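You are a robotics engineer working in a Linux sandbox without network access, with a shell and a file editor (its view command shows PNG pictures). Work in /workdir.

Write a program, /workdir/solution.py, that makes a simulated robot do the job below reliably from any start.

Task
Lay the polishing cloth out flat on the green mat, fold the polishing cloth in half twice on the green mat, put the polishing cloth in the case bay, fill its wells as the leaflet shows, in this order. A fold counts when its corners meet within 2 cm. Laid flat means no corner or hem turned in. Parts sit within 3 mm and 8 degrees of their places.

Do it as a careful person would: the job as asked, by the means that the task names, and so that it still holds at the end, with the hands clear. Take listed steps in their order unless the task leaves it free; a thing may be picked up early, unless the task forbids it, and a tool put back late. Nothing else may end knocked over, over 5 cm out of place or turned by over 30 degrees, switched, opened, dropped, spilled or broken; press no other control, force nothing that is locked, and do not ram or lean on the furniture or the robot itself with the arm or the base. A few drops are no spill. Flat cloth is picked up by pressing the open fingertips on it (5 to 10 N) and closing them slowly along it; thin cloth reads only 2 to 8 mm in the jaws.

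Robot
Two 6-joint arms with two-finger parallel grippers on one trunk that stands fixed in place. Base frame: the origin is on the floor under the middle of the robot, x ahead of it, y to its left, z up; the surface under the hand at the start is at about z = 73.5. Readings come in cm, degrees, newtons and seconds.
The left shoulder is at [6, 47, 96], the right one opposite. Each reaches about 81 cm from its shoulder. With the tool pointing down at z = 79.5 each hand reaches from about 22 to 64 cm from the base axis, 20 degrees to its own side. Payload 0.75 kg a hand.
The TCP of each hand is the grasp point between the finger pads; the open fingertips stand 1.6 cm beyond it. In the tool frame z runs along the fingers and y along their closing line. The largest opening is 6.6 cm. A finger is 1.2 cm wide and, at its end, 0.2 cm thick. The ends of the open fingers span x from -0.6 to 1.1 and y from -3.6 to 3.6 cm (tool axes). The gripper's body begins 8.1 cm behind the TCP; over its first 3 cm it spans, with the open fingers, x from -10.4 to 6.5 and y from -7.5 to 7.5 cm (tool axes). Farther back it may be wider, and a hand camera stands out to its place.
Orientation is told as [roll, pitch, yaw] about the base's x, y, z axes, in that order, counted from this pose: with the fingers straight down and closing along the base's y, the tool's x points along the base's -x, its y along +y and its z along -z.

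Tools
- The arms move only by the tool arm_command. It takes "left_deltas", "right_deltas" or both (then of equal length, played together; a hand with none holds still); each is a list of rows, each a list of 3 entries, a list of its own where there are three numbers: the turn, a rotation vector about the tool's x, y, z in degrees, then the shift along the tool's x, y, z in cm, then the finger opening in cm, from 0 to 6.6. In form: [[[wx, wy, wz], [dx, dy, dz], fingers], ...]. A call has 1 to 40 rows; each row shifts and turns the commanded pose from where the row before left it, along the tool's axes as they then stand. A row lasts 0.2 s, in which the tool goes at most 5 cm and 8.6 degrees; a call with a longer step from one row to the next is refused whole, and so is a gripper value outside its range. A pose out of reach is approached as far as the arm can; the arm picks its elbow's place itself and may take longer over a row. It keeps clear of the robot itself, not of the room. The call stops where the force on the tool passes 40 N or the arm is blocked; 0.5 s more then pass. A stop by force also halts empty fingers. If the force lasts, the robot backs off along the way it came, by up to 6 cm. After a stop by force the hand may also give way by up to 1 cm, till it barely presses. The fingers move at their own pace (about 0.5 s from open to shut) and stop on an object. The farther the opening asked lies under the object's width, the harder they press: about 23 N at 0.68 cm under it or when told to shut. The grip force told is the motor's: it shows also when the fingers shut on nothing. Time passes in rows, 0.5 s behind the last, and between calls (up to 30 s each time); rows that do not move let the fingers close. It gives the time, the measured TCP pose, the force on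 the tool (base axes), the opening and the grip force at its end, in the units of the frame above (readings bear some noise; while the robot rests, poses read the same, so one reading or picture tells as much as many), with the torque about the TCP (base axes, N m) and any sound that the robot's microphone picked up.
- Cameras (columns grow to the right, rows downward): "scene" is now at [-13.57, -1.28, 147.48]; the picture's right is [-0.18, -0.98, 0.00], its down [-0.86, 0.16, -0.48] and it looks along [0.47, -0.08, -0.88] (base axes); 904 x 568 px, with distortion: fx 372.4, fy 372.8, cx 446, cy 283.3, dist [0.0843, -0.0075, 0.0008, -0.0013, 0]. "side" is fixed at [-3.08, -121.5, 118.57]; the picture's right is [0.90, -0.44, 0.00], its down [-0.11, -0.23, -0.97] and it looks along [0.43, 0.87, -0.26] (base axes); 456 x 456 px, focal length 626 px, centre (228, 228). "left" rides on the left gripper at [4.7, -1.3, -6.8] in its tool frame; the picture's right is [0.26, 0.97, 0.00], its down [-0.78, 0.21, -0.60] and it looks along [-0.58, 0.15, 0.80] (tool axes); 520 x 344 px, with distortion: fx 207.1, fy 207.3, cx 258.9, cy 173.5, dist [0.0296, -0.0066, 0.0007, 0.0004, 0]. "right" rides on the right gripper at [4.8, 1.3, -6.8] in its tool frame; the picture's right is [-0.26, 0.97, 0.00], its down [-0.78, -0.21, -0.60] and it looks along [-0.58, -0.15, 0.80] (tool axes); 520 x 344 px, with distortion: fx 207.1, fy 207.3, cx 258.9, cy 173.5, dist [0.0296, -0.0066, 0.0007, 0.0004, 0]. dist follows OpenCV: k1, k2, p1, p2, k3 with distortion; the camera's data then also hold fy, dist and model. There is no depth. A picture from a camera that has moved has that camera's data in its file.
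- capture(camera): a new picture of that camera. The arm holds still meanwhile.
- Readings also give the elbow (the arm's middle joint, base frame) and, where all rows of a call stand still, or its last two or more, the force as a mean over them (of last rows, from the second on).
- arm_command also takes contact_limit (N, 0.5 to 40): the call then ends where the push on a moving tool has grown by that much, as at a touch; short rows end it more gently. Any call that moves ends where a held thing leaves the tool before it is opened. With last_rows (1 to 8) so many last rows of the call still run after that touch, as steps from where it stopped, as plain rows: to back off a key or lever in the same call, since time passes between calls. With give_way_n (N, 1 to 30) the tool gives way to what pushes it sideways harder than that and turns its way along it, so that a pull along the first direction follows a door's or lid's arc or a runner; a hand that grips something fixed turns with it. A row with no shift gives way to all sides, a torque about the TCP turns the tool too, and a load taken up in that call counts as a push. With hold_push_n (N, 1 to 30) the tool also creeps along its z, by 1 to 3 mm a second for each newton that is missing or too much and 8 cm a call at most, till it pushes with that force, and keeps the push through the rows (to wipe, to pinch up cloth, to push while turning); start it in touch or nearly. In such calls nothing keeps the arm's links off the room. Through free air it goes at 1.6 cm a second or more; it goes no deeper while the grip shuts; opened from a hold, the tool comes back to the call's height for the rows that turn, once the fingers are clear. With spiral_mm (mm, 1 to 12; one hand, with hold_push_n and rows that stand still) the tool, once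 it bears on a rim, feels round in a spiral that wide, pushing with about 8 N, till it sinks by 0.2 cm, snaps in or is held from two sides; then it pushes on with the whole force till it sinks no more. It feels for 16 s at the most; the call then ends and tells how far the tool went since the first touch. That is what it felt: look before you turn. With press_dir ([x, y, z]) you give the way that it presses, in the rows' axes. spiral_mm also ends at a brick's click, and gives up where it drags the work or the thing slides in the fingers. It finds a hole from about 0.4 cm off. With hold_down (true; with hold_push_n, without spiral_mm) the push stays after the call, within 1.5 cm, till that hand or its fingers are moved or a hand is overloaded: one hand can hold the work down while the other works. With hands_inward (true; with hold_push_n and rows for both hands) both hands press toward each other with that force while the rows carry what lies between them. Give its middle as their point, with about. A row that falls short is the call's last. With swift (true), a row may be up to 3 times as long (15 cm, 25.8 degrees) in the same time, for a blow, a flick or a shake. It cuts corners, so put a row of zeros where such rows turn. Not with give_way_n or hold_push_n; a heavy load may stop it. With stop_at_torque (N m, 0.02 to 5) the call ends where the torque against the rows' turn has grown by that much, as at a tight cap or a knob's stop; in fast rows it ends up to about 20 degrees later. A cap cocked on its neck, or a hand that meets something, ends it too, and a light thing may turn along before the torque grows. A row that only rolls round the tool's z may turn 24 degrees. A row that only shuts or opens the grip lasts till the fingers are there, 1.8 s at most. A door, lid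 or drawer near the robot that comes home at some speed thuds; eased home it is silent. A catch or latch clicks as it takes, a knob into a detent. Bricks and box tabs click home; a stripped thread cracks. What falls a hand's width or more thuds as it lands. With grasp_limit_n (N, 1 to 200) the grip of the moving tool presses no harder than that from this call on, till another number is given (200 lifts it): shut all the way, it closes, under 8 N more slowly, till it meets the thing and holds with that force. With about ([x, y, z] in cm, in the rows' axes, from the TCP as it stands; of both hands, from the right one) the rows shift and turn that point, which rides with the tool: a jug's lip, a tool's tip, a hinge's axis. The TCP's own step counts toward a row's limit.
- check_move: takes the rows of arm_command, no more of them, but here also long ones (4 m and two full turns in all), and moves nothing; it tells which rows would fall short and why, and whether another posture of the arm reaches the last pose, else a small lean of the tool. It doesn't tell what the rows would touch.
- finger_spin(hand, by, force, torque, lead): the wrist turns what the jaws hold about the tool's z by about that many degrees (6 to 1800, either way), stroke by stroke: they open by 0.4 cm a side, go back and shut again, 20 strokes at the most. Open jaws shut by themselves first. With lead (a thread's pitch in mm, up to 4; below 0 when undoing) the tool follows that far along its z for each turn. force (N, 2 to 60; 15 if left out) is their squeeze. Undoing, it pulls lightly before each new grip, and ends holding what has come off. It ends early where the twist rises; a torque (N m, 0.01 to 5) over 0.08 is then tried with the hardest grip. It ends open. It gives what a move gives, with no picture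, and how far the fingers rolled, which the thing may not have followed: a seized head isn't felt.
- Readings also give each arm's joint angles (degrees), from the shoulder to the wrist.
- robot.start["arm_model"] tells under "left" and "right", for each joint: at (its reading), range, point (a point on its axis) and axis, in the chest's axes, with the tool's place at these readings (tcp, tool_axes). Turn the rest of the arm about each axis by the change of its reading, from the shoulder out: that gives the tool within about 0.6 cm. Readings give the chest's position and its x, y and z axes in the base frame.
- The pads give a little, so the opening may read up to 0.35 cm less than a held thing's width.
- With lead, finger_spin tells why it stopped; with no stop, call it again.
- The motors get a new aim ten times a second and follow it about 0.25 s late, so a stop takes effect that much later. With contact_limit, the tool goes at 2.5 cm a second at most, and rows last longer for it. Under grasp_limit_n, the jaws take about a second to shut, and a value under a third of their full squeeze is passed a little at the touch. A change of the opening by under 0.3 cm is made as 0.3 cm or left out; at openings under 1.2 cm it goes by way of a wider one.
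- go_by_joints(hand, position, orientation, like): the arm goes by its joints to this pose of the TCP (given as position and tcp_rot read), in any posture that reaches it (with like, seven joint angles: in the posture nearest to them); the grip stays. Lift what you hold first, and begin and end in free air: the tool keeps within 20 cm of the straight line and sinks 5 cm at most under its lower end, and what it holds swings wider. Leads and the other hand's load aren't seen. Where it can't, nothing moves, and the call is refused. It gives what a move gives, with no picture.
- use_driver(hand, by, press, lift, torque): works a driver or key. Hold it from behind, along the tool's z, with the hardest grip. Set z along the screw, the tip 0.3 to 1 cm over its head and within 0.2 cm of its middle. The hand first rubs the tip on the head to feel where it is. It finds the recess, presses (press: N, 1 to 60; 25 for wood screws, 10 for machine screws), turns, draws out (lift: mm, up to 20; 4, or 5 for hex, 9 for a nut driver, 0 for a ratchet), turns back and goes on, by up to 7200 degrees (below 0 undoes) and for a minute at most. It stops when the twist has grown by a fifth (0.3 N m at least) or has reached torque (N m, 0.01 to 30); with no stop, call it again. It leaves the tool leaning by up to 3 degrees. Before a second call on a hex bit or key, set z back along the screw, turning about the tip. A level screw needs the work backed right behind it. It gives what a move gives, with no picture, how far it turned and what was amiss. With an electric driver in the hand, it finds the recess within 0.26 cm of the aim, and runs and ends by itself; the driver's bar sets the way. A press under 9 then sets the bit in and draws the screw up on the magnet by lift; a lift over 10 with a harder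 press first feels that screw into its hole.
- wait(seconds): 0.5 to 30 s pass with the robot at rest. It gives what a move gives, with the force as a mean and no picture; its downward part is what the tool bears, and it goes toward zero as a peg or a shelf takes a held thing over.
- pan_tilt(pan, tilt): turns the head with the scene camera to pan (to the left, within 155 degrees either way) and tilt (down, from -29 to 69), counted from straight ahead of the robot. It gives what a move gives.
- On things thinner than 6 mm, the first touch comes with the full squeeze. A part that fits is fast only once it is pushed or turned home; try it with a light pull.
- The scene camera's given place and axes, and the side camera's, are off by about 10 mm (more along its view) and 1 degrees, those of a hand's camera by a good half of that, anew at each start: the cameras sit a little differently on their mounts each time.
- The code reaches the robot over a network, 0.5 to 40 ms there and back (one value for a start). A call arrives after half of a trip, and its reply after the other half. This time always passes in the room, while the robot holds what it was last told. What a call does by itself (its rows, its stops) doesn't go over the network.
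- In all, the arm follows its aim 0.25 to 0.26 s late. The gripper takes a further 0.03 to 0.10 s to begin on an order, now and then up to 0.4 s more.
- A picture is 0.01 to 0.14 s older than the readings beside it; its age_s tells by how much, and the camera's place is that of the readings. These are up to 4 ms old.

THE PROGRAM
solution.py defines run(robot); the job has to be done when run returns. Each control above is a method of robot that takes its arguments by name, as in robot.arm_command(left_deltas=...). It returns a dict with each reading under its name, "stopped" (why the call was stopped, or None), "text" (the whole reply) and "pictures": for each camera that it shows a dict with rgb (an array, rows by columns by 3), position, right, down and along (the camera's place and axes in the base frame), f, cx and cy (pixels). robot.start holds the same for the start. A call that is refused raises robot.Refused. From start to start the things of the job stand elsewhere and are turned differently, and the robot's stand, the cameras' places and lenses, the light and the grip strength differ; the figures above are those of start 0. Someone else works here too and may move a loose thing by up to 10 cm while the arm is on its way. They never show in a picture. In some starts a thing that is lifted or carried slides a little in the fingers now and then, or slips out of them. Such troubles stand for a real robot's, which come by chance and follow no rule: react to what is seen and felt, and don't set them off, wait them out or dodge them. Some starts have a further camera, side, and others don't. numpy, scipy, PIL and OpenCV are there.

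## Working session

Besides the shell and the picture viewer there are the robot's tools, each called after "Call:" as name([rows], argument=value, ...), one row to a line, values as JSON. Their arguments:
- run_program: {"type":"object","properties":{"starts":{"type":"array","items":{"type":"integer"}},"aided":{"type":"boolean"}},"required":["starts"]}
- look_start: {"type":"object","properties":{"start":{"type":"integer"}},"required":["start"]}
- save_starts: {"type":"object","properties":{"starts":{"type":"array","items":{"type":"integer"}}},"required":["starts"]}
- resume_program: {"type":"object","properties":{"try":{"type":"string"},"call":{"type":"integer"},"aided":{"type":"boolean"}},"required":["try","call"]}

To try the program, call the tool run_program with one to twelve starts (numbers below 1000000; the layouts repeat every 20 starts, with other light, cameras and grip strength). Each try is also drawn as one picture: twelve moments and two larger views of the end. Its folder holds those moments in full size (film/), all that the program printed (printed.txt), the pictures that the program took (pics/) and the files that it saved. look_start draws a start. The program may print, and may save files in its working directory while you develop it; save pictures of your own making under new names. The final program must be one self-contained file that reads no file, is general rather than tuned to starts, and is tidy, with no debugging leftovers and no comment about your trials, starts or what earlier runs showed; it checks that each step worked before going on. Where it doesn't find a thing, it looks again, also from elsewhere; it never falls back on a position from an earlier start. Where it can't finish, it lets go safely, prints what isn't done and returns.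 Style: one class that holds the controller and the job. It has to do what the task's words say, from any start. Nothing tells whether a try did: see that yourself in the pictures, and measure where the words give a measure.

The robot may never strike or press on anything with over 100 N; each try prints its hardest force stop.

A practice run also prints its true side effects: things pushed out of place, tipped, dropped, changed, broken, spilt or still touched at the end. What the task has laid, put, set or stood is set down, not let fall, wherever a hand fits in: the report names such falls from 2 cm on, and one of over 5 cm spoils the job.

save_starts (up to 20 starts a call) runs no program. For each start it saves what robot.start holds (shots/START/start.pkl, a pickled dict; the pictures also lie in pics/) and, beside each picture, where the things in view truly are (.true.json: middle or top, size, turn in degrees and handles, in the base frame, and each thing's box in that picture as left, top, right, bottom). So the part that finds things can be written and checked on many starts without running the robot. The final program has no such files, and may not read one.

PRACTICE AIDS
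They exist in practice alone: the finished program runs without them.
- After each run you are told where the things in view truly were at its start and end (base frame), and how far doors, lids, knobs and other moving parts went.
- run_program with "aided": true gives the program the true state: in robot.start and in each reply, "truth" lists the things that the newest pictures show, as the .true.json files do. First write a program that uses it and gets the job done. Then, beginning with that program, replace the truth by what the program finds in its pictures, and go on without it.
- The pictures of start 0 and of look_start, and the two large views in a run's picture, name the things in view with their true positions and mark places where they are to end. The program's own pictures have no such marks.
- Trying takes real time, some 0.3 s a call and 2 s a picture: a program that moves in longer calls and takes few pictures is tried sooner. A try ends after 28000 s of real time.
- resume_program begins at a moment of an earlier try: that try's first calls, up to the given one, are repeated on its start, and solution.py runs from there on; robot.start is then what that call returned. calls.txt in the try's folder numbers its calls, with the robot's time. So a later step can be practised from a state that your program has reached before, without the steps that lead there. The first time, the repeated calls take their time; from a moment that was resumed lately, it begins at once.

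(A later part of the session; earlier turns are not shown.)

```bash
cd /workdir && cat build.py dev.py tmp/exp_n.py tmp/exp_d.py tmp/ed.py rr.sh
```

```text
"""python3 build.py clean | log | dev EXP  ->  solution.py"""
import sys,glob,re
src=''.join(open(f).read() for f in sorted(glob.glob('/workdir/src/[0-9]*.py')))
def clean(t):
    t=re.sub(r'\n\n    def (trace|peek|debug)\(self[^\n]*\n        pass','',t)
    t=re.sub(r'\n +self\.(trace|peek|debug)\([^\n]*','',t)
    t=re.sub(r'\n +(log = \[\]|log\.append\([^\n]*|self\.(last_camera|across|rolls) = [^\n]*)','',t)
    return t
RUN='\n\ndef run(robot):\n    Job(robot).run()\n'
if sys.argv[1]=='clean': out=clean(src).rstrip('\n')+'\n'+RUN
else:
    dev=open('/workdir/dev.py').read(); dev='import glob,sys,time,pickle\n'+dev[dev.index('np.set_printoptions'):]
    d=open('/workdir/tmp/exp_d.py').read().split('class Y')[0].split('\n',3)[3]
    e=open('/workdir/tmp/%s.py'%sys.argv[2]).read().split('\n',1)[1]
    out=src+'\n\n'+dev+'\n'+d+'\n'+e.replace('def run(robot):','def run_dev(robot):')+'''
def run(robot):
    if "truth" in robot.start: return run_dev(robot)
    Job.debug=lambda *a:None
    Job(robot).run()
'''
open('/workdir/solution.py','w').write(out); compile(out,'s','exec'); print(len(out.splitlines()),'lines')
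import glob,sys,time,pickle
_src=''.join(open(f).read() for f in sorted(glob.glob('/workdir/src/[0-9]*.py')))
exec(compile(_src,'/workdir/tmp/all.py','exec'))
try: open('/workdir/tmp/all.py','w').write(_src)
except OSError: pass
np.set_printoptions(precision=2,suppress=True,linewidth=200)
def rpy(R): return Rotation.from_matrix(R@TOOL_DOWN).as_euler('xyz',degrees=True)
import builtins
def print(*a,**k):
    with open('log.txt','a') as f: builtins.print(*a,**k,file=f)
class Spy:
    """Robot wrapper that keeps the truth and prints stops."""
    def __init__(s,robot):
        s.r=robot; s.start=robot.start; s.Refused=robot.Refused; s.truth=robot.start.get('truth'); s.n=0; s.clock=0
    def __getattr__(s,name):
        def call(**kw):
            r=getattr(s.r,name)(**kw); s.n+=1; s.clock=r.get('clock',s.clock)
            if name=='capture' and 'truth' in r: s.truth=r['truth']
            if r.get('stopped'): print(f'  [{s.n}] STOP',r['stopped'][:160])
            if name=='arm_command':
                for l in r['text'].split('\n'):
                    if not l.startswith(('left_','right_','clock','chest','head','left joints allow','right joints allow','truth','stops so far')) and not r.get('stopped') and l.strip(): print(f'  [{s.n}] TEXT',l[:250])
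            return r
        return call
class Dev(Job):
    def __init__(s,robot):
        super().__init__(Spy(robot)); s.k=0
    def thing(s,name):
        for t in s.robot.truth or []:
            if t['name']==name: return t
    def show(s,h,tag=''):
        r=s.reading; p,R=s.pose(h); a,B=s.aim(h)
        print(f"[{s.robot.n}] {tag} t={r['clock']} {h} aim {a} {rpy(B).round()} off {p-a} F {r[h+'_ft_force']} op {r[h+'_opening']} gf {r[h+'_grip_force']}")
    def offset(s):
        t=s.thing('green mat'); return s.mat-np.array(t['top']) if t else np.zeros(3)
    def corners(s):
        t=s.thing('polishing cloth'); return t and np.array(t['own_corners'])+s.offset()
    def topview(s,cam,x0=-26,x1=24,y0=-44,y1=46,res=0.125,z=73.8):
        X=np.stack(np.meshgrid(np.arange(x1,x0,-res)+s.mat[0],np.arange(y1,y0,-res)+s.mat[1],[z],indexing='ij'),-1)[:,:,0]
        im=np.clip(s.sample(cam['rgb'],s.project(cam,X)),0,255).astype(np.uint8)[...,::-1].copy()
        return im,lambda p:(int((s.mat[1]+y1-p[1])/res),int((s.mat[0]+x1-p[0])/res))
    def snap(s,tag,cam=None,marks=()):
        cam=cam or s.look('scene'); im,px=s.topview(cam); c=s.corners(); t=s.thing('polishing cloth')
        if c is not None:
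            for i,p in enumerate(c): cv2.circle(im,px(p),2,(255,0,0),-1); cv2.putText(im,str(i),px(p),0,.5,(255,255,255))
            print(f'[{s.robot.n}] SNAP {s.k} {tag} t={s.robot.clock}',(c-s.mat).round(1).tolist(),'top',t['top_z'],'open',t['lies_open'])
        for p,d in marks: cv2.circle(im,px(p),5,(0,255,255) if d<1.2 else (0,0,255),1)
        cv2.putText(im,f'{s.k} {tag}',(3,16),0,.6,(0,255,255),2); cv2.imwrite(f'top_{s.k:02d}.png',im)
        pickle.dump((tag,dict(cam,rgb=np.clip(cam['rgb'],0,255).astype(np.uint8)),s.mat,s.mat_axes,c,t),open(f'snap_{s.k:02d}.pkl','wb')); s.k+=1
        pickle.dump(({k:v for k,v in s.__dict__.items() if k not in('robot','scene_cam','last_camera') and not callable(v)},s.robot.n,s.robot.truth),open(f'state_{s.k-1:02d}.pkl','wb'))
        return cam
    @classmethod
    def restore(cls,robot,folder,k):
        s=cls.__new__(cls); d,n,t=pickle.load(open(f'/workdir/runs/{folder}/state_{k:02d}.pkl','rb')); s.__dict__.update(dict(dict(places={},seated=[],case=None,case_axes=np.eye(3),held=None,lean=0,lowest_at=None,true_corner=False),**d)); s.robot=Spy(robot); s.robot.n=n; s.robot.truth=t
        for h in HANDS:
            if norm(s.pose(h)[0]-s.aim(h)[0])>3: s.command[h]=s.read_tcp(h)
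        return s
    def setup(s):
        s.park(); assert s.calibrate_head()
        for h in HANDS: assert s.calibrate_arm(h); print(h,s.mount[h][0]-s.told_mount[h][0],[e for _,e in s.arm_errors[h]])
        print('mat',s.mat,rotvec(s.mat_axes),'offset',s.offset(),'head',s.head_error,s.gains)
    def side(s,tag):
        try: cv2.imwrite(f'side_{tag}.png',np.asarray(s.robot.capture(camera='side')['pictures']['side']['rgb'])[...,::-1])
        except Exception as e: pass
    def trace(s,tag,hands):
        r=s.reading
        print(f"[{s.robot.n}] {tag} t={r['clock']}",*[f"| {h[0]} at {(s.pose(h)[0]-s.mat).round(1)} lag {(s.aim(h)[0]-s.pose(h)[0]).round(1)} yaw {yaw_of(s.pose(h)[1]):.0f} lean {np.degrees(np.arccos(-s.pose(h)[1][2,2])):.0f} F {r[h+'_ft_force']} op {r[h+'_opening']} gf {r[h+'_grip_force']}" for h in hands])
        if tag in ('hang',): s.side(f'{s.robot.n:03d}')
    def scene_views(s):
        for cam in super().scene_views():
            s.scene_cam=cam; yield cam
    def see_cloth(s):
        r=super().see_cloth(); cam=s.scene_cam
        s.snap('see',cam,[(k['tip'],s.corner_doubt(k)) for k in r['corners']] if r else ())
        if r: print('    area %.0f sides %.1f %.1f over %.1f'%(r['area'],*r['sides'],s.overhang(r)),*[f"| {(k['tip']-s.mat)[:2].round(1)} y{k['yaw']:.0f} a{k['angle']:.0f} b{k['blunt']:.1f} r{k['runs'][0]:.0f},{k['runs'][1]:.0f} d{s.corner_doubt(k):.1f}" for k in r['corners'][:4]])
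        return r
    def shot(s,h,tag,centre=None,half=55,zoom=3):
        """Upright close-up from a hand's camera, saved as cu_NN.png."""
        cam=s.look(h); c=s.project(cam,s.pose(h)[0] if centre is None else centre)
        im=cv2.getRectSubPix(np.clip(255*(cam['rgb']/255)**0.7,0,255).astype(np.uint8),(2*half,2*half),tuple(np.clip(c,0,519).astype(float)))[::-1,::-1,::-1]
        im=cv2.resize(im,(250,250),interpolation=cv2.INTER_CUBIC); cv2.putText(im,tag,(3,14),0,.45,(0,255,255))
        cv2.imwrite(f'cu_{len(glob.glob("cu_*.png")):02d}.png',im)
    def look_away(s):
        s.park(); s.robot.pan_tilt(pan=150,tilt=-20)
def variant():
    import os
    n=len(glob.glob('/workdir/tmp/var_*')); open(f'/workdir/tmp/var_{n}','w').close(); return n
def near(cs,p): return min(cs,key=lambda k:norm((k['tip']-p)[:2]))
def view(s,name,tag,centre,half=14):
    """Crop of half cm round a point from any camera, saved as a close-up."""
    cam=s.camera_of(s.robot.capture(camera=name)['pictures'][name]) if name=='side' else s.look(name)
    c=s.project(cam,centre); n=int(cam['lens'][0,0]*half/((centre-cam['at'])@cam['axes'][:,2]))
    im=cv2.getRectSubPix(np.clip(255*(cam['rgb']/255)**0.8,0,255).astype(np.uint8),(2*n,2*n),tuple(c.astype(float)))[...,::-1]
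    if name in HANDS: im=im[::-1,::-1]
    im=cv2.resize(im,(250,250),interpolation=cv2.INTER_CUBIC); cv2.putText(im,tag,(3,14),0,.45,(0,255,255))
    cv2.imwrite(f'cu_{len(glob.glob("cu_*.png")):02d}.png',im)
def spread(s):
    c=s.corners(); print('SPREAD 3d %.2f 2d %.2f'%(norm(c[:,None]-c[None]).max(),norm((c[:,None]-c[None])[...,:2]).max()))
def truth(s):
    s.robot.capture(camera='scene'); return s.corners()
def save_pic(s,cam,tag):
    pickle.dump((dict(cam,rgb=np.clip(cam['rgb'],0,255).astype(np.uint8)),s.mat,s.mat_axes,s.corners(),s.reading[cam['name']+'_opening'] if cam['name'] in HANDS else 0),open(f'pic_{tag}.pkl','wb'))
def _debug(s,name,tag):
    cam=s.last_camera; im=np.clip(255*(cam['rgb']/255)**0.8,0,255).astype(np.uint8)[...,::-1].copy(); im=cv2.resize(im,None,fx=2,fy=2,interpolation=cv2.INTER_CUBIC)
    dot=lambda P,c:[cv2.circle(im,tuple((q*2+.5).round().astype(int).tolist()),0,c,-1) for q in np.clip(s.project(cam,P),-9,999)]
    for e in s.case_edges(cam): dot(e[0],(0,255,255))
    p,R=s.pose_behind(cam); f,a=p+R@s.held[0],R@s.held[1]; ring=np.array([turn(a*t)@unit(np.cross(a,vec(1,0,0))) for t in range(0,360,10)])
    for z,r,_ in PARTS[name].get("rings",((0,1.2,0),(8.8,.2,0))): dot(f+a*z+ring*r,(255,0,255))
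    im=im[::-1,::-1][190:,330:730].copy(); cv2.putText(im,name+' '+tag,(3,14),0,.5,(0,255,255)); cv2.imwrite(f'cu_{len(glob.glob("cu_*.png")):02d}.png',im)
    pickle.dump((name,tag,dict(cam,rgb=np.clip(cam['rgb'],0,255).astype(np.uint8)),{k:v for k,v in s.__dict__.items() if k not in('robot','last_camera','scene_cam') and not callable(v)}),open(f'dbg_{len(glob.glob("dbg_*.pkl")):02d}.pkl','wb'))
Dev.debug=_debug
def parts_truth(s):
    s.robot.capture(camera='scene'); c=s.thing('optics care case')
    print('case',c and (c['centre'],c['yaw']),*[(t['name'][:7],(np.array(t['centre'])-(c['centre'] if c else 0))[:2].round(1).tolist(),t['foot_top_z'][0],t['tilt']) for t in s.robot.truth if t['name'] in ('lens spray','dust blower','swab tube','dusting brush','grease pot','colour filter')])
def jac(s,h):
    m=s.robot.start['arm_model'][h]; q=np.array(s.reading[h+'_joint angles'])-m['at']; R=np.eye(3); t=np.zeros(3); cols=[]; p=s.read_tcp(h)[0]-s.robot.start['chest position']
    for i in range(7):
        a=R@np.array(m['axis'][i],float); o=R@np.array(m['point'][i],float)+t
        if i!=2: cols.append(np.r_[np.cross(a,p-o)*np.pi/180,a])
        D=turn(a*q[i]); R=D@R; t=D@(t-o)+o
    return np.array(cols).T
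_play=Job.play
def play(s,rows,**o):
    r=_play(s,rows,**o)
    if getattr(s,'jlog',None) is not None:
        h='right'; p,R=s.read_tcp(h); c,C=s.command[h]; J=jac(s,h)
        s.jlog.append((s.robot.n,np.array(s.reading[h+'_joint angles'])[[0,1,3,4,5,6]],np.linalg.solve(J,np.r_[c-p,rotvec(C@R.T)]),J,p,R,s.reading[h+'_ft_force']))
    return r
Dev.play=play
import os
START=int(os.getcwd().split('start')[-1]) if 'start' in os.getcwd() else int(os.environ.get('START',0))
def report(s,tag,sight):
    c=s.corners(); c=c[np.argsort([heading(p-c.mean(0))%360 for p in c])]
    print('R',tag,'a%.0f'%sight['area'],'lnrf',norm(np.roll(c,-1,0)-c).round(1),'diag',norm(c[:2]-c[2:]).round(1),'z',(c[:,2]-MAT_Z).round(1),'top %.1f'%(s.thing('polishing cloth')['top_z']-MAT_Z),'over %.1f'%s.overhang(sight),'#%d'%(s.k-1))
def hems(s,tag=''):
    c=s.corners(); c=c[np.argsort([wrap(heading(p-c.mean(0))+45) for p in c])]
    print('HEMS',tag,'near right far left',norm(np.roll(c,-1,0)-c).round(1),'z',(c[:,2]-MAT_Z).round(1),'x',(c[:,0]-s.mat[0]).round(1))
def strip_report(s,sight):
    c=s.corners(); c=c[np.argsort(c[:,1])]; out=[]
    for pair in (c[2:],c[:2]):
        lo,hi=pair[np.argsort(pair[:,2])]; out.append((hi-lo).round(1))
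    print('R fold1 top-lower left',out[0],'right',out[1],'hem',(c.mean(0)-s.mat).round(1),'sides',np.round(sight['sides'],1),'#%d'%(s.k-1))
def square_report(s,across):
    c=s.corners(); d=(c-c.mean(0))@turn(UP*across)
    print('R square along',d[:,0].round(1),'out',d[:,1].round(1),'z',(c[:,2]-MAT_Z).round(1),'SPREAD %.2f'%norm(c[:,None]-c[None]).max(),'#%d'%(s.k-1))
exec(open('/workdir/tmp/exp_d.py').read().split('class Y')[0])
class Z(X):
    LIMIT=620
    def draw_back(s,sight): print('R back'); return super().draw_back(sight)
    def trace(s,tag,hands):
        if tag=='pinch' and getattr(s,'inF2',0): print('R p',*['%s%.2f'%(h[0],s.reading[h+'_opening']) for h in hands])
        super().trace(tag,hands)
    def peek(s,tag):
        if tag=='bared':
            s.snap('bared'); c=s.corners()
            if c is not None: c=c[np.argsort(c[:,1])]; print('R bared',s.true_crease,'%.1f %.1f'%(norm(c[0]-c[1]),norm(c[2]-c[3])))
    def fold_again(s,sight):
        s.inF2=1; r=super().fold_again(sight); s.inF2=0; return r
    FORCE=int(START%20 in (0,2,4,6,10,16,18,19))
    def take_strip(s,sight):
        r=super().take_strip(sight); s.FORCE-=1
        return None if s.FORCE>=0 else r
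    def fill_well(s,name): raise Timeout()
def run(robot):
    s=Dev(robot); s.__class__=Z
    try: s.run()
    except Timeout: print('R timeout')
    except Exception: print(traceback.format_exc())
    finally: s.held=None; s.look_away()
import sys; sys.path.insert(0,'/workdir')
from dev import *
from dev import print
import traceback
class Timeout(Exception): pass
class X(Dev):
    LIMIT=720
    across=0
    def see_cloth(s):
        if s.robot.clock>s.LIMIT: raise Timeout()
        s.sight=super().see_cloth(); return s.sight
    def is_flat(s,sight,lenience=0):
        r=super().is_flat(sight,lenience)
        if r: report(s,'flat@%.0f'%s.robot.clock,sight)
        return r
    def trace(s,tag,hands):
        super().trace(tag,hands)
        if tag.startswith('hang '): s.span=tag.split()[1]
        if tag=='pinch': s.ops='/'.join('%.2f'%s.reading[h+'_opening'] for h in hands)
    def draw_out(s,sight): print('R draw'); return super().draw_out(sight)
    def open_strip(s,sight): print('R unfold-strip'); return super().open_strip(sight)
    def open_square(s,sight): s.ops='-'; super().open_square(sight); print('R unfold-square',s.ops,'@%.0f'%s.robot.clock)
    def lay_out(s,c,way,*a): s.span="-"; r=super().lay_out(c,way,*a); print('R',('AB'[int(r>0)] if r else 'AB'[int(way>0)]+'-fail')+'@%.0f%s/%s'%(s.robot.clock,'(b)' if r and r!=way else '',s.span)); return r
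    def spread_sides(s,sight): print('R spread'); return super().spread_sides(sight)
    def pull_corners(s,sight): print('R pull'); return super().pull_corners(sight)
    def attempt(s,step,*a):
        res=[]; s.ops='-'; n=step.__name__; limit,s.LIMIT=s.LIMIT,1e9 if n!='fold_once' else s.LIMIT
        r=super().attempt(lambda *x:res.append(step(*x)),*a); s.LIMIT=limit; c=s.corners()
        sp='' if c is None or n=='fold_once' or r is None or r['area']>330 else 'SP %.2f'%norm(c[:,None]-c[None]).max()
        print('R',n,res[0],s.ops,r and 'a%.0f %s'%(r['area'],np.round(r['sides'],1)),sp,'@%.0f #%d'%(s.robot.clock,s.k-1))
        if c is None or r is None: return r
        if n in ("fold_once","lay_strip_anew"): c=c[np.argsort(c[:,1])]; print('fold1 gaps',norm(c[0]-c[1]).round(1),norm(c[2]-c[3]).round(1))
        if n=='fold_again' and res[0]: d=(c-c.mean(0))@turn(UP*s.across); print('square along',d[:,0].round(1),'out',d[:,1].round(1))
        return r
    def corners_meet(s):
        r=super().corners_meet(); save_pic(s,s.last_camera,'bay%02d'%s.k); print('R MEET',r); return r
    def release_part(s):
        super().release_part(); cam=s.look('right')
        pickle.dump((s.name,dict(cam,rgb=np.clip(cam['rgb'],0,255).astype(np.uint8)),{k:v for k,v in s.__dict__.items() if k not in('robot','last_camera','sight','scene_cam') and not callable(v)},s.robot.truth),open(f'rel_{len(glob.glob("rel_*.pkl")):02d}.pkl','wb'))
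    def fill_well(s,name):
        s.name=name; s.LIMIT=1e9; t=s.robot.clock; r=super().fill_well(name); s.park(); cam=s.snap(name)
        ts=[t for t in s.robot.truth or [] if t['name']==(name if 'filter' not in name else 'colour filter')]
        tt=min(ts,key=lambda t:norm((np.array(t['centre'])+s.offset()-s.seat(name))[:2])) if ts else None
        print('R part',name,r,'%.0fs'%(s.robot.clock-t),'true foot',tt and (tt['foot_top_z'][0],tt['tilt']))
        return r
class Y(X):
    def corners_meet(s): return super().corners_meet() and START%2==1 and s.robot.clock<420
def run(robot):
    s=Dev(robot); s.__class__=Y
    try: s.work()
    except Timeout: print('R timeout')
    except Exception: print(traceback.format_exc())
    finally: s.held=None; s.look_away()
def sub(p,a,b,n=1):
    p={'H':'src/00_head.py','A':'src/10_arms.py','C':'src/20_cams.py','CS':'src/30_cloth_sight.py','CH':'src/40_cloth_hand.py','FL':'src/45_flat.py','FO':'src/50_fold.py','S':'src/60_parts_sight.py','P':'src/70_parts.py','J':'src/90_job.py'}.get(p,p)
    t=open(p).read(); assert t.count(a)==n,(p,a,t.count(a)); open(p,'w').write(t.replace(a,b))
def put(p,name,text):
    """Replace the method name (with its decorator) by text."""
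    import re
    p={'H':'src/00_head.py','A':'src/10_arms.py','C':'src/20_cams.py','CS':'src/30_cloth_sight.py','CH':'src/40_cloth_hand.py','FL':'src/45_flat.py','FO':'src/50_fold.py','S':'src/60_parts_sight.py','P':'src/70_parts.py','J':'src/90_job.py'}.get(p,p)
    t=open(p).read(); m=re.search(r'(    @staticmethod\n)?    def %s\(.*?(?=\n\n    (?:def |@|# -)|\Z)'%name,t,re.S); assert m,name
    new=t[:m.start()]+text.strip('\n')+t[m.end():] if text.strip() else t[:m.start()].rstrip('\n')+t[m.end():]
    open(p,'w').write(new.rstrip('\n')+'\n')
for r in runs/$1_*; do echo "${r#*start}: $(grep -a -E '^(\[[0-9]+\] )?R |Traceback|^fold1 gaps' $r/log.txt | grep -a -v '^R gaps' | sed 's/^\[[0-9]*\] //; s/^R //; s/ t=[0-9.]*//; s/lnrf.*//; s/true foot.*//; s/square at.*/sq/; s/^fold1 gaps/g/; s/ from \[.*//; s/lay_strip_anew/ANEW/; s/fold_once/F1/; s/fold_again/F2/; s/stow_cloth/stow/; s/^stands.*//' | grep -a -v '^p \|^$' | tr '\n' '|' | cut -c1-${2:-1500})"; echo; done
```

```bash
cd /workdir && cat src/50_fold.py
```

```text
    # --------------------------------------------------------------- folding

    def level_spot(self, hand, point, yaw, least=0, skew=0, margin=2.4):
        """A pose on the mat with level fingertips, or None.

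        It leans along its yaw as the reach needs, and turns up to skew away from the shoulder where that helps.
        """
        options = []
        for change in np.arange(0, skew + 1, 10):
            turned = yaw + change * np.sign(wrap(self.bearing(hand, point) - yaw))
            for lean in range(least, 43, 2):
                spot = at_height(point, MAT_Z + 0.1 + 0.49 * np.sin(np.radians(lean))), tool_axes(turned, lean)
                if self.reaches(hand, spot[0] - UP * 1.2, spot[1], margin):
                    if self.clearance(*spot, 4.8) > 0.6:
                        options.append((lean + change, spot))
                    break
        return min(options, key=lambda option: option[0])[1] if options else None

    def look_placed(self, hand):
        """A hand's picture, with the arm's error learnt anew from the mat's edges in it."""
        camera = self.look(hand)
        change, seen = self.fit_camera(camera, self.mat_edges(), (12, 5, 2), vec(0.5, 0.5, 0.4, 1.5, 1.5, 1.5))
        if np.sort(seen.reshape(4, -1).sum(1))[1] >= 5:
            self.note_arm_error(hand, camera["read"], self.pose_behind(self.moved(camera, change)))
        return self.mounted(camera, self.true_pose(hand, *camera["read"]))

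    def edge_middle(self, camera, middle, inward):
        """The middle of a full-length edge of the cloth, as this camera shows it near middle; or None.

        What the edge lacks of its length lies in waves, most of them in its far half.
        """
        outline = self.cloth_outline(camera)
        if outline is None:
            return None
        along = np.cross(UP, inward)
        along *= np.sign(along[0])
        u, v = ((outline[0][outline[1]] - middle) @ axis for axis in (along, inward))
        near = v[(abs(u) < 3) & (abs(v) < 3)]
        if len(near) < 8:
            return None
        v = v - np.median(near)
        ends = [u[(abs(u - end * CLOTH / 2) < 3) & (v > 1.2) & (v < 4.5)] for end in (1, -1)]
        if min(len(end) for end in ends) < 6:
            return None
        far, close = (np.median(end) for end in ends)
        self.trace("edge %.2f" % (far - close), [])
        slack = max(0, CLOTH + 0.2 - (far - close))
        return middle + along * ((far + close) / 2 + slack * 0.3) + inward * np.median(near)

    def ridge_stations(self, centre, across, span, height, least=0):
        """Both hands facing each other on a ridge that runs from right to left with the heading across."""
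        return {h: self.held_station(h, at_height(centre + toward(across) * SIDE[h] * span / 2, MAT_Z + height),
                                     across + 90 + 90 * SIDE[h], least) for h in HANDS}

    def edge_near(self, camera, point, inward):
        """The point moved along inward onto the cloth's edge, as this camera shows it; or None."""
        outline = self.cloth_outline(camera, point)
        if outline is None:
            return None
        u, v = ((outline[0][outline[1]] - point) @ axis for axis in (np.cross(UP, inward), inward))
        near = v[(abs(u) < 3) & (abs(v) < 2.5)]
        return point + inward * np.median(near) if len(near) >= 8 else None

    def bare_band(self, camera, hem, across):
        """How far the upper hem lies back from the lower one: it shows as a faint step from dark to light."""
        back, aside = np.meshgrid(np.arange(0.2, 3.2, 0.05), np.arange(-1.5, 1.6, 0.1))
        points = hem - across * back[..., None] + np.cross(UP, across) * aside[..., None]
        light = np.log(self.sample(camera["rgb"], self.project(camera, points)) @ vec(1, 0.5, 0) + 5).mean(0)
        steps = light[4:] - light[:-4]
        return back[0, 1 + (steps - np.convolve(steps, np.ones(21) / 21, "same")).argmax()]

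    def ridge_path(self, end, across, span, way, least):
        """The stations that hang a doubled cloth up by its ridge, swing it out and lay it, the ridge at end."""
        return [self.ridge_stations(end - toward(way) * back, across, span, height, least)
                for back, height in ((13, 17), (19, 15.5), (11, 8.3), (5, 3.5), (0, 1.2))]

    def strip_spots(self, hem, fold, far):
        """Where to take the once folded cloth, with the hand far on the lower hem and the other one near the fold.

        Gives (effort, {hand: spot}); the effort is endless where the hands do not get there together.
        """
        across, near = heading(hem - fold), OTHER[far]
        first = self.level_spot(far, hem - toward(across) * 0.1, across, 0, 0, 1.7)
        options = [(np.inf, None)]
        for skew in (0, 10, 20, 30, 45) if first else ():
            for least in range(18, 43, 4):
                second = self.level_spot(near, fold + toward(across) * 0.66, across - SIDE[near] * skew, least, 0, 1.7)
                apart = self.hands_apart(first, second) if second else 0
                if apart > 2:
                    effort = lean_of(first[1]) + skew + lean_of(second[1]) / 2 + 12 * max(0, 3 - apart) + 8 * (far == "right")
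                    options.append((effort, {far: first, near: second}))
        return min(options, key=lambda option: option[0])

    def take_sides(self, sight):
        """Pinch the flat cloth at the middles of its side hems; True if both hold."""
        middles = {h: (self.box_corner(sight, 45 * SIDE[h])["tip"] + self.box_corner(sight, 135 * SIDE[h])["tip"]) / 2
                   for h in HANDS}
        inward = {h: unit(middles[OTHER[h]] - middles[h]) for h in HANDS}
        for force in (15, 17):
            self.approach({h: (p + UP * 14, self.leaning(h, p + UP * 14, heading(inward[h]))) for h, p in middles.items()}, OPEN)
            spots = {}
            for h in middles:
                middle = self.edge_middle(self.look_placed(h), middles[h], inward[h])
                middle = middles[h] if middle is None else middle
                spots[h] = self.level_spot(h, middle + inward[h] * 1.2, heading(inward[h]) - 13, 0, 30)
                self.grip_turn[h] = 0
            if None in spots.values():
                return False
            self.approach({h: (point + UP * 4, axes) for h, (point, axes) in spots.items()}, 4.8)
            if self.pinch(spots, force):
                return True
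            middles = {h: middles[h] for h in HANDS if not self.holds(h)}
        return False

    def fold_once(self, sight):
        """Lift the flat cloth by the middles of its side hems and lay it down doubled; True if it was laid."""
        if not self.take_sides(sight):
            return False
        left, right = (self.pose(h)[0] for h in HANDS)
        span, centre, across = self.hand_gap(), (left + right) / 2, left - right

        def path(end, span):
            stations = self.ridge_path(end, 90, span, 180, 20)
            return stations[:-1] + [self.ridge_stations(end, 90, span, 1.0)]

        def cost(end):
            effort = min(self.strip_spots(end + vec(13.8, 0, 0), end - vec(1.4, 0, 0), h)[0] for h in HANDS)
            off = abs(end[1] - self.mat[1])
            return min(effort, 200) + off + max(0, off - 3) * 8 + 40 * max(0, 1 - self.room_along(path(end, span + 0.5)))

        end = min((vec(max(self.mat[0] - 16.6, 32), self.mat[1] + y, MAT_Z) for y in (-3.6, -3, -2, -1, 0, 1, 2, 3, 3.6)), key=cost)
        self.trace("strip at %s cost %.0f" % (end - self.mat, cost(end)), [])
        if not self.carry([self.ridge_stations(centre, heading(across), span, z) for z in (8, 17)] + path(end, span)[:1], 1.7):
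            return False
        span = self.draw_taut(lambda span: path(end, span)[0], span, span + 6, 1.9)
        if not (self.holds_all() and self.carry(path(end, span)[1:], 3.5)):
            return False
        self.trace("laid", HANDS)
        self.let_go(*HANDS)
        return True

    def take_strip(self, sight):
        """Pinch the once folded cloth across its middle; gives the heading from its fold to its hems, or None.

        A pinch takes one layer only, so the upper hem is first stroked back to bare the lower one, on which it rides.
        """
        hem, fold = ((self.box_corner(sight, way)["tip"] + self.box_corner(sight, -way)["tip"]) / 2 for way in (45, 135))
        across, far = unit(hem - fold), min(HANDS, key=lambda h: self.strip_spots(hem, fold, h)[0])
        near, spots = OTHER[far], self.strip_spots(hem, fold, far)[1]
        if spots is None:
            return None

        def hover(hand, height, back=0.0, aside=0.0, opening=None):
            point = spots[hand][0] + UP * height - across * back + np.cross(UP, across) * SIDE[hand] * aside
            return {hand: (point, spots[hand][1], opening)}

        self.approach({h: hover(h, 13, 5)[h][:2] for h in HANDS}, OPEN)
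        for h in HANDS:
            self.look_placed(h)
        self.trace("far %s scene %s %s" % (far, hem - self.mat, fold - self.mat), [])
        bare = 0
        for _ in range(3):
            self.play(self.route([{**hover(far, 4, bare + 1.3, 0, 4.6), **hover(near, 7, 3, 11, 4.3)}], 3))
            self.touch_down({far: hover(far, 0, bare + 1.3)[far][:2]})
            self.slide({far: self.pose(far)[0] - across * (1.85 - bare * 0.7)})
            self.lift_off(far)
            self.play(self.route([hover(far, 4, opening=4.3)] * 3, 3))
            camera = self.look(far)
            hem = self.edge_near(camera, hem, across)
            if hem is None:
                return None
            bare = self.bare_band(camera, hem, across)
            self.trace("R bare %.2f" % bare, [])
            if bare > 0.85:
                break
        self.play(self.route([hover(near, 4)] * 3, 3))
        fold = self.edge_near(self.look(near), fold, across)
        if fold is None:
            return None
        spots = self.strip_spots(hem, fold, far)[1] or spots
        self.trace("hem %s fold %s width %.2f" % (hem - self.mat, fold - self.mat, (hem - fold) @ across), [])
        both_layers = self.pinch(spots, 13, 0.2) and self.reading[near + "_opening"] > 0.215 - self.lenience / 100
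        return heading(across) if both_layers else None

    def fold_again(self, sight):
        """Hang the once folded cloth up by its middle and lay it down with the new fold toward the case."""
        taken = self.take_strip(sight)
        if taken is None:
            return False
        held = {h: self.aim(h) for h in HANDS}
        middle = (held["left"][0] + held["right"][0]) / 2
        self.trace("apart %.1f" % self.hands_apart(held["left"], held["right"]), HANDS)

        def poses(centre, across, z, wish=0):
            rotation, way = turn(UP * (across - taken)), {}
            for h, (point, axes) in held.items():
                point = at_height(centre, MAT_Z + z) + rotation @ at_height(point - middle, 0)
                rolls = sorted(range(-45, 46, 3), key=lambda roll: abs(roll - wish))
                rolled = (turn(toward(across) * roll) @ rotation @ axes for roll in rolls)
                way[h] = (point, next((axes for axes in rolled if self.reaches(h, point, axes, 1.7)), None), None)
            return way

        def possible(ways):
            return all(all(way[h][1] is not None for h in HANDS) and self.hands_apart(*(way[h][:2] for h in HANDS)) > 1
                       for way in ways)

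        def path(end, across):
            return [poses(end + toward(across + 90) * back, across, z, ROLL * share)
                    for back, z, share in ((13, 18.5, 0), (18, 16.5, 0), (10.5, 8.3, 0.5), (5, 3.5, 1), (0, 1.4, 1))]

        def cost(place):
            end, across = place
            square = np.array([end + toward(across) * side + toward(across + 90) * back for side in (-8, 8) for back in (-0.5, 15.2)])
            if np.abs((square - self.mat) @ self.mat_axes)[:, :2].max() > MAT / 2 - 0.2:
                return np.inf
            last = poses(end, across, 1.4, ROLL)
            if not possible([last]) or self.level_spot("right", end + toward(across + 90) * 1.5, across, 0, 10) is None:
                return np.inf
            room = min(self.clearance(*last[h][:2], 3) for h in HANDS)
            rolls = [rotvec(last[h][1] @ (turn(UP * (across - taken)) @ held[h][1]).T) @ toward(across) for h in HANDS]
            self.rolls = rolls
            return (abs(across) / 5 + (ROLL - min(rolls)) / 6
                    - (end - self.mat) @ vec(0.4, 0.1, 0) + 40 * max(0, 1 - room))

        places = [(self.on_mat(x, y), across) for x in np.arange(-9, 1, 1.5) for y in range(-14, 3, 2) for across in (-15, 0, 15, 30, 45)]
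        place = next((place for place in sorted(places, key=cost) if cost(place) < np.inf and possible(path(*place))), None)
        if place is None:
            return False
        ways, hung = path(*place), poses(middle, taken, 17.5)
        self.trace("R square at %s %d cost %.0f rolls %s" % (place[0] - self.mat, place[1], cost(place), np.round(self.rolls)), [])
        if not self.play(self.route([poses(middle, taken, 8), hung], 1.5)):
            return False
        self.across = taken
        self.peek('hung')
        if not (self.play(self.route(ways[:1], 2)) and self.holds_all() and self.play(self.route(ways[1:], 3))):
            return False
        for _ in range(2):
            self.steer({h: ways[-1][h][:2] for h in HANDS})
        self.across = place[1]
        self.trace("laid", HANDS)
        self.peek('laid')
        self.let_go(*HANDS, opening=1.4, away=toward(place[1] - 90) * 2.3 + UP * 0.8)
        self.fold_heading = place[1] - 90
        return True

    def take_fold(self, sight, bite):
        """Pinch the folded cloth bite deep at the middle of its last fold; gives (that middle, inward), or None.

        A pinch that misses the inner layer has only pulled at the top one, which is then stroked back.
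        """
        ends = [self.box_corner(sight, self.fold_heading + way)["tip"] for way in (45, -45)]
        middle, yaw = (ends[0] + ends[1]) / 2, heading(ends[0] - ends[1])
        inward = toward(yaw + 90)
        spot = self.level_spot("right", middle + inward * 0.7, yaw, 0, 10)
        if spot is None:
            return None
        self.approach({"right": (middle + UP * 7, spot[1])}, OPEN)
        middle = self.edge_near(self.look_placed("right"), middle, inward)
        spot = None if middle is None else self.level_spot("right", middle + inward * (bite - 0.6) / 2, yaw, 0, 10)
        if spot is None:
            return None
        self.approach({"right": (spot[0] + UP * 4.5, spot[1])}, bite + 0.6)
        if self.pinch({"right": spot}, 15) and self.reading["right_opening"] > 0.26 - 0.04 * self.lenience:
            self.grip_turn["right"] = yaw_of(spot[1]) - heading(inward)
            return middle, inward
        self.put_down()
        for hand in HANDS[::-1]:
            stroke = self.stroke_between(hand, *(at_height(middle + inward * inset, MAT_Z) for inset in (9, 10.4)))
            if stroke:
                if hand == "left":
                    self.park("right")
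                self.stroke({hand: stroke})
                break
        return None

    def stow_cloth(self, sight, bite):
        """Pinch the folded cloth's last fold and draw it over the case's rim into the bay."""
        if not (self.survey() and self.place_by_case()):
            return False
        hand, case_error = "right", self.arm_errors["right"][-1]
        taken = self.take_fold(sight, bite)
        if taken is None:
            return False
        self.arm_errors[hand].append(case_error)
        tail, stations = taken[0] + taken[1] * 11, []
        for x, y, z in ((4.5, 14, 4.5), (3.5, 7, 4.5), (1.8, 0, 4.5), (1.2, -4, 3), (1, -6.8, 2)):
            point = at_height(self.bay() + vec(x, y, 0), MAT_Z + z)
            while self.leaning(hand, point - UP, None) is None or lean_of(self.leaning(hand, point - UP, None)) > 40:
                point = point - toward(self.bearing(hand, point)) * 0.5
            tail = point + unit(at_height(tail - point, 0)) * 11
            stations.append({hand: self.held_station(hand, point, heading(tail - point))})
        if not self.carry(stations, 1.5):
            return False
        self.steer({hand: (point, self.aim(hand)[1])})
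        self.trace("laid", [hand])
        self.let_go(hand, opening=3)
        self.fold_heading = -90
        return True
```

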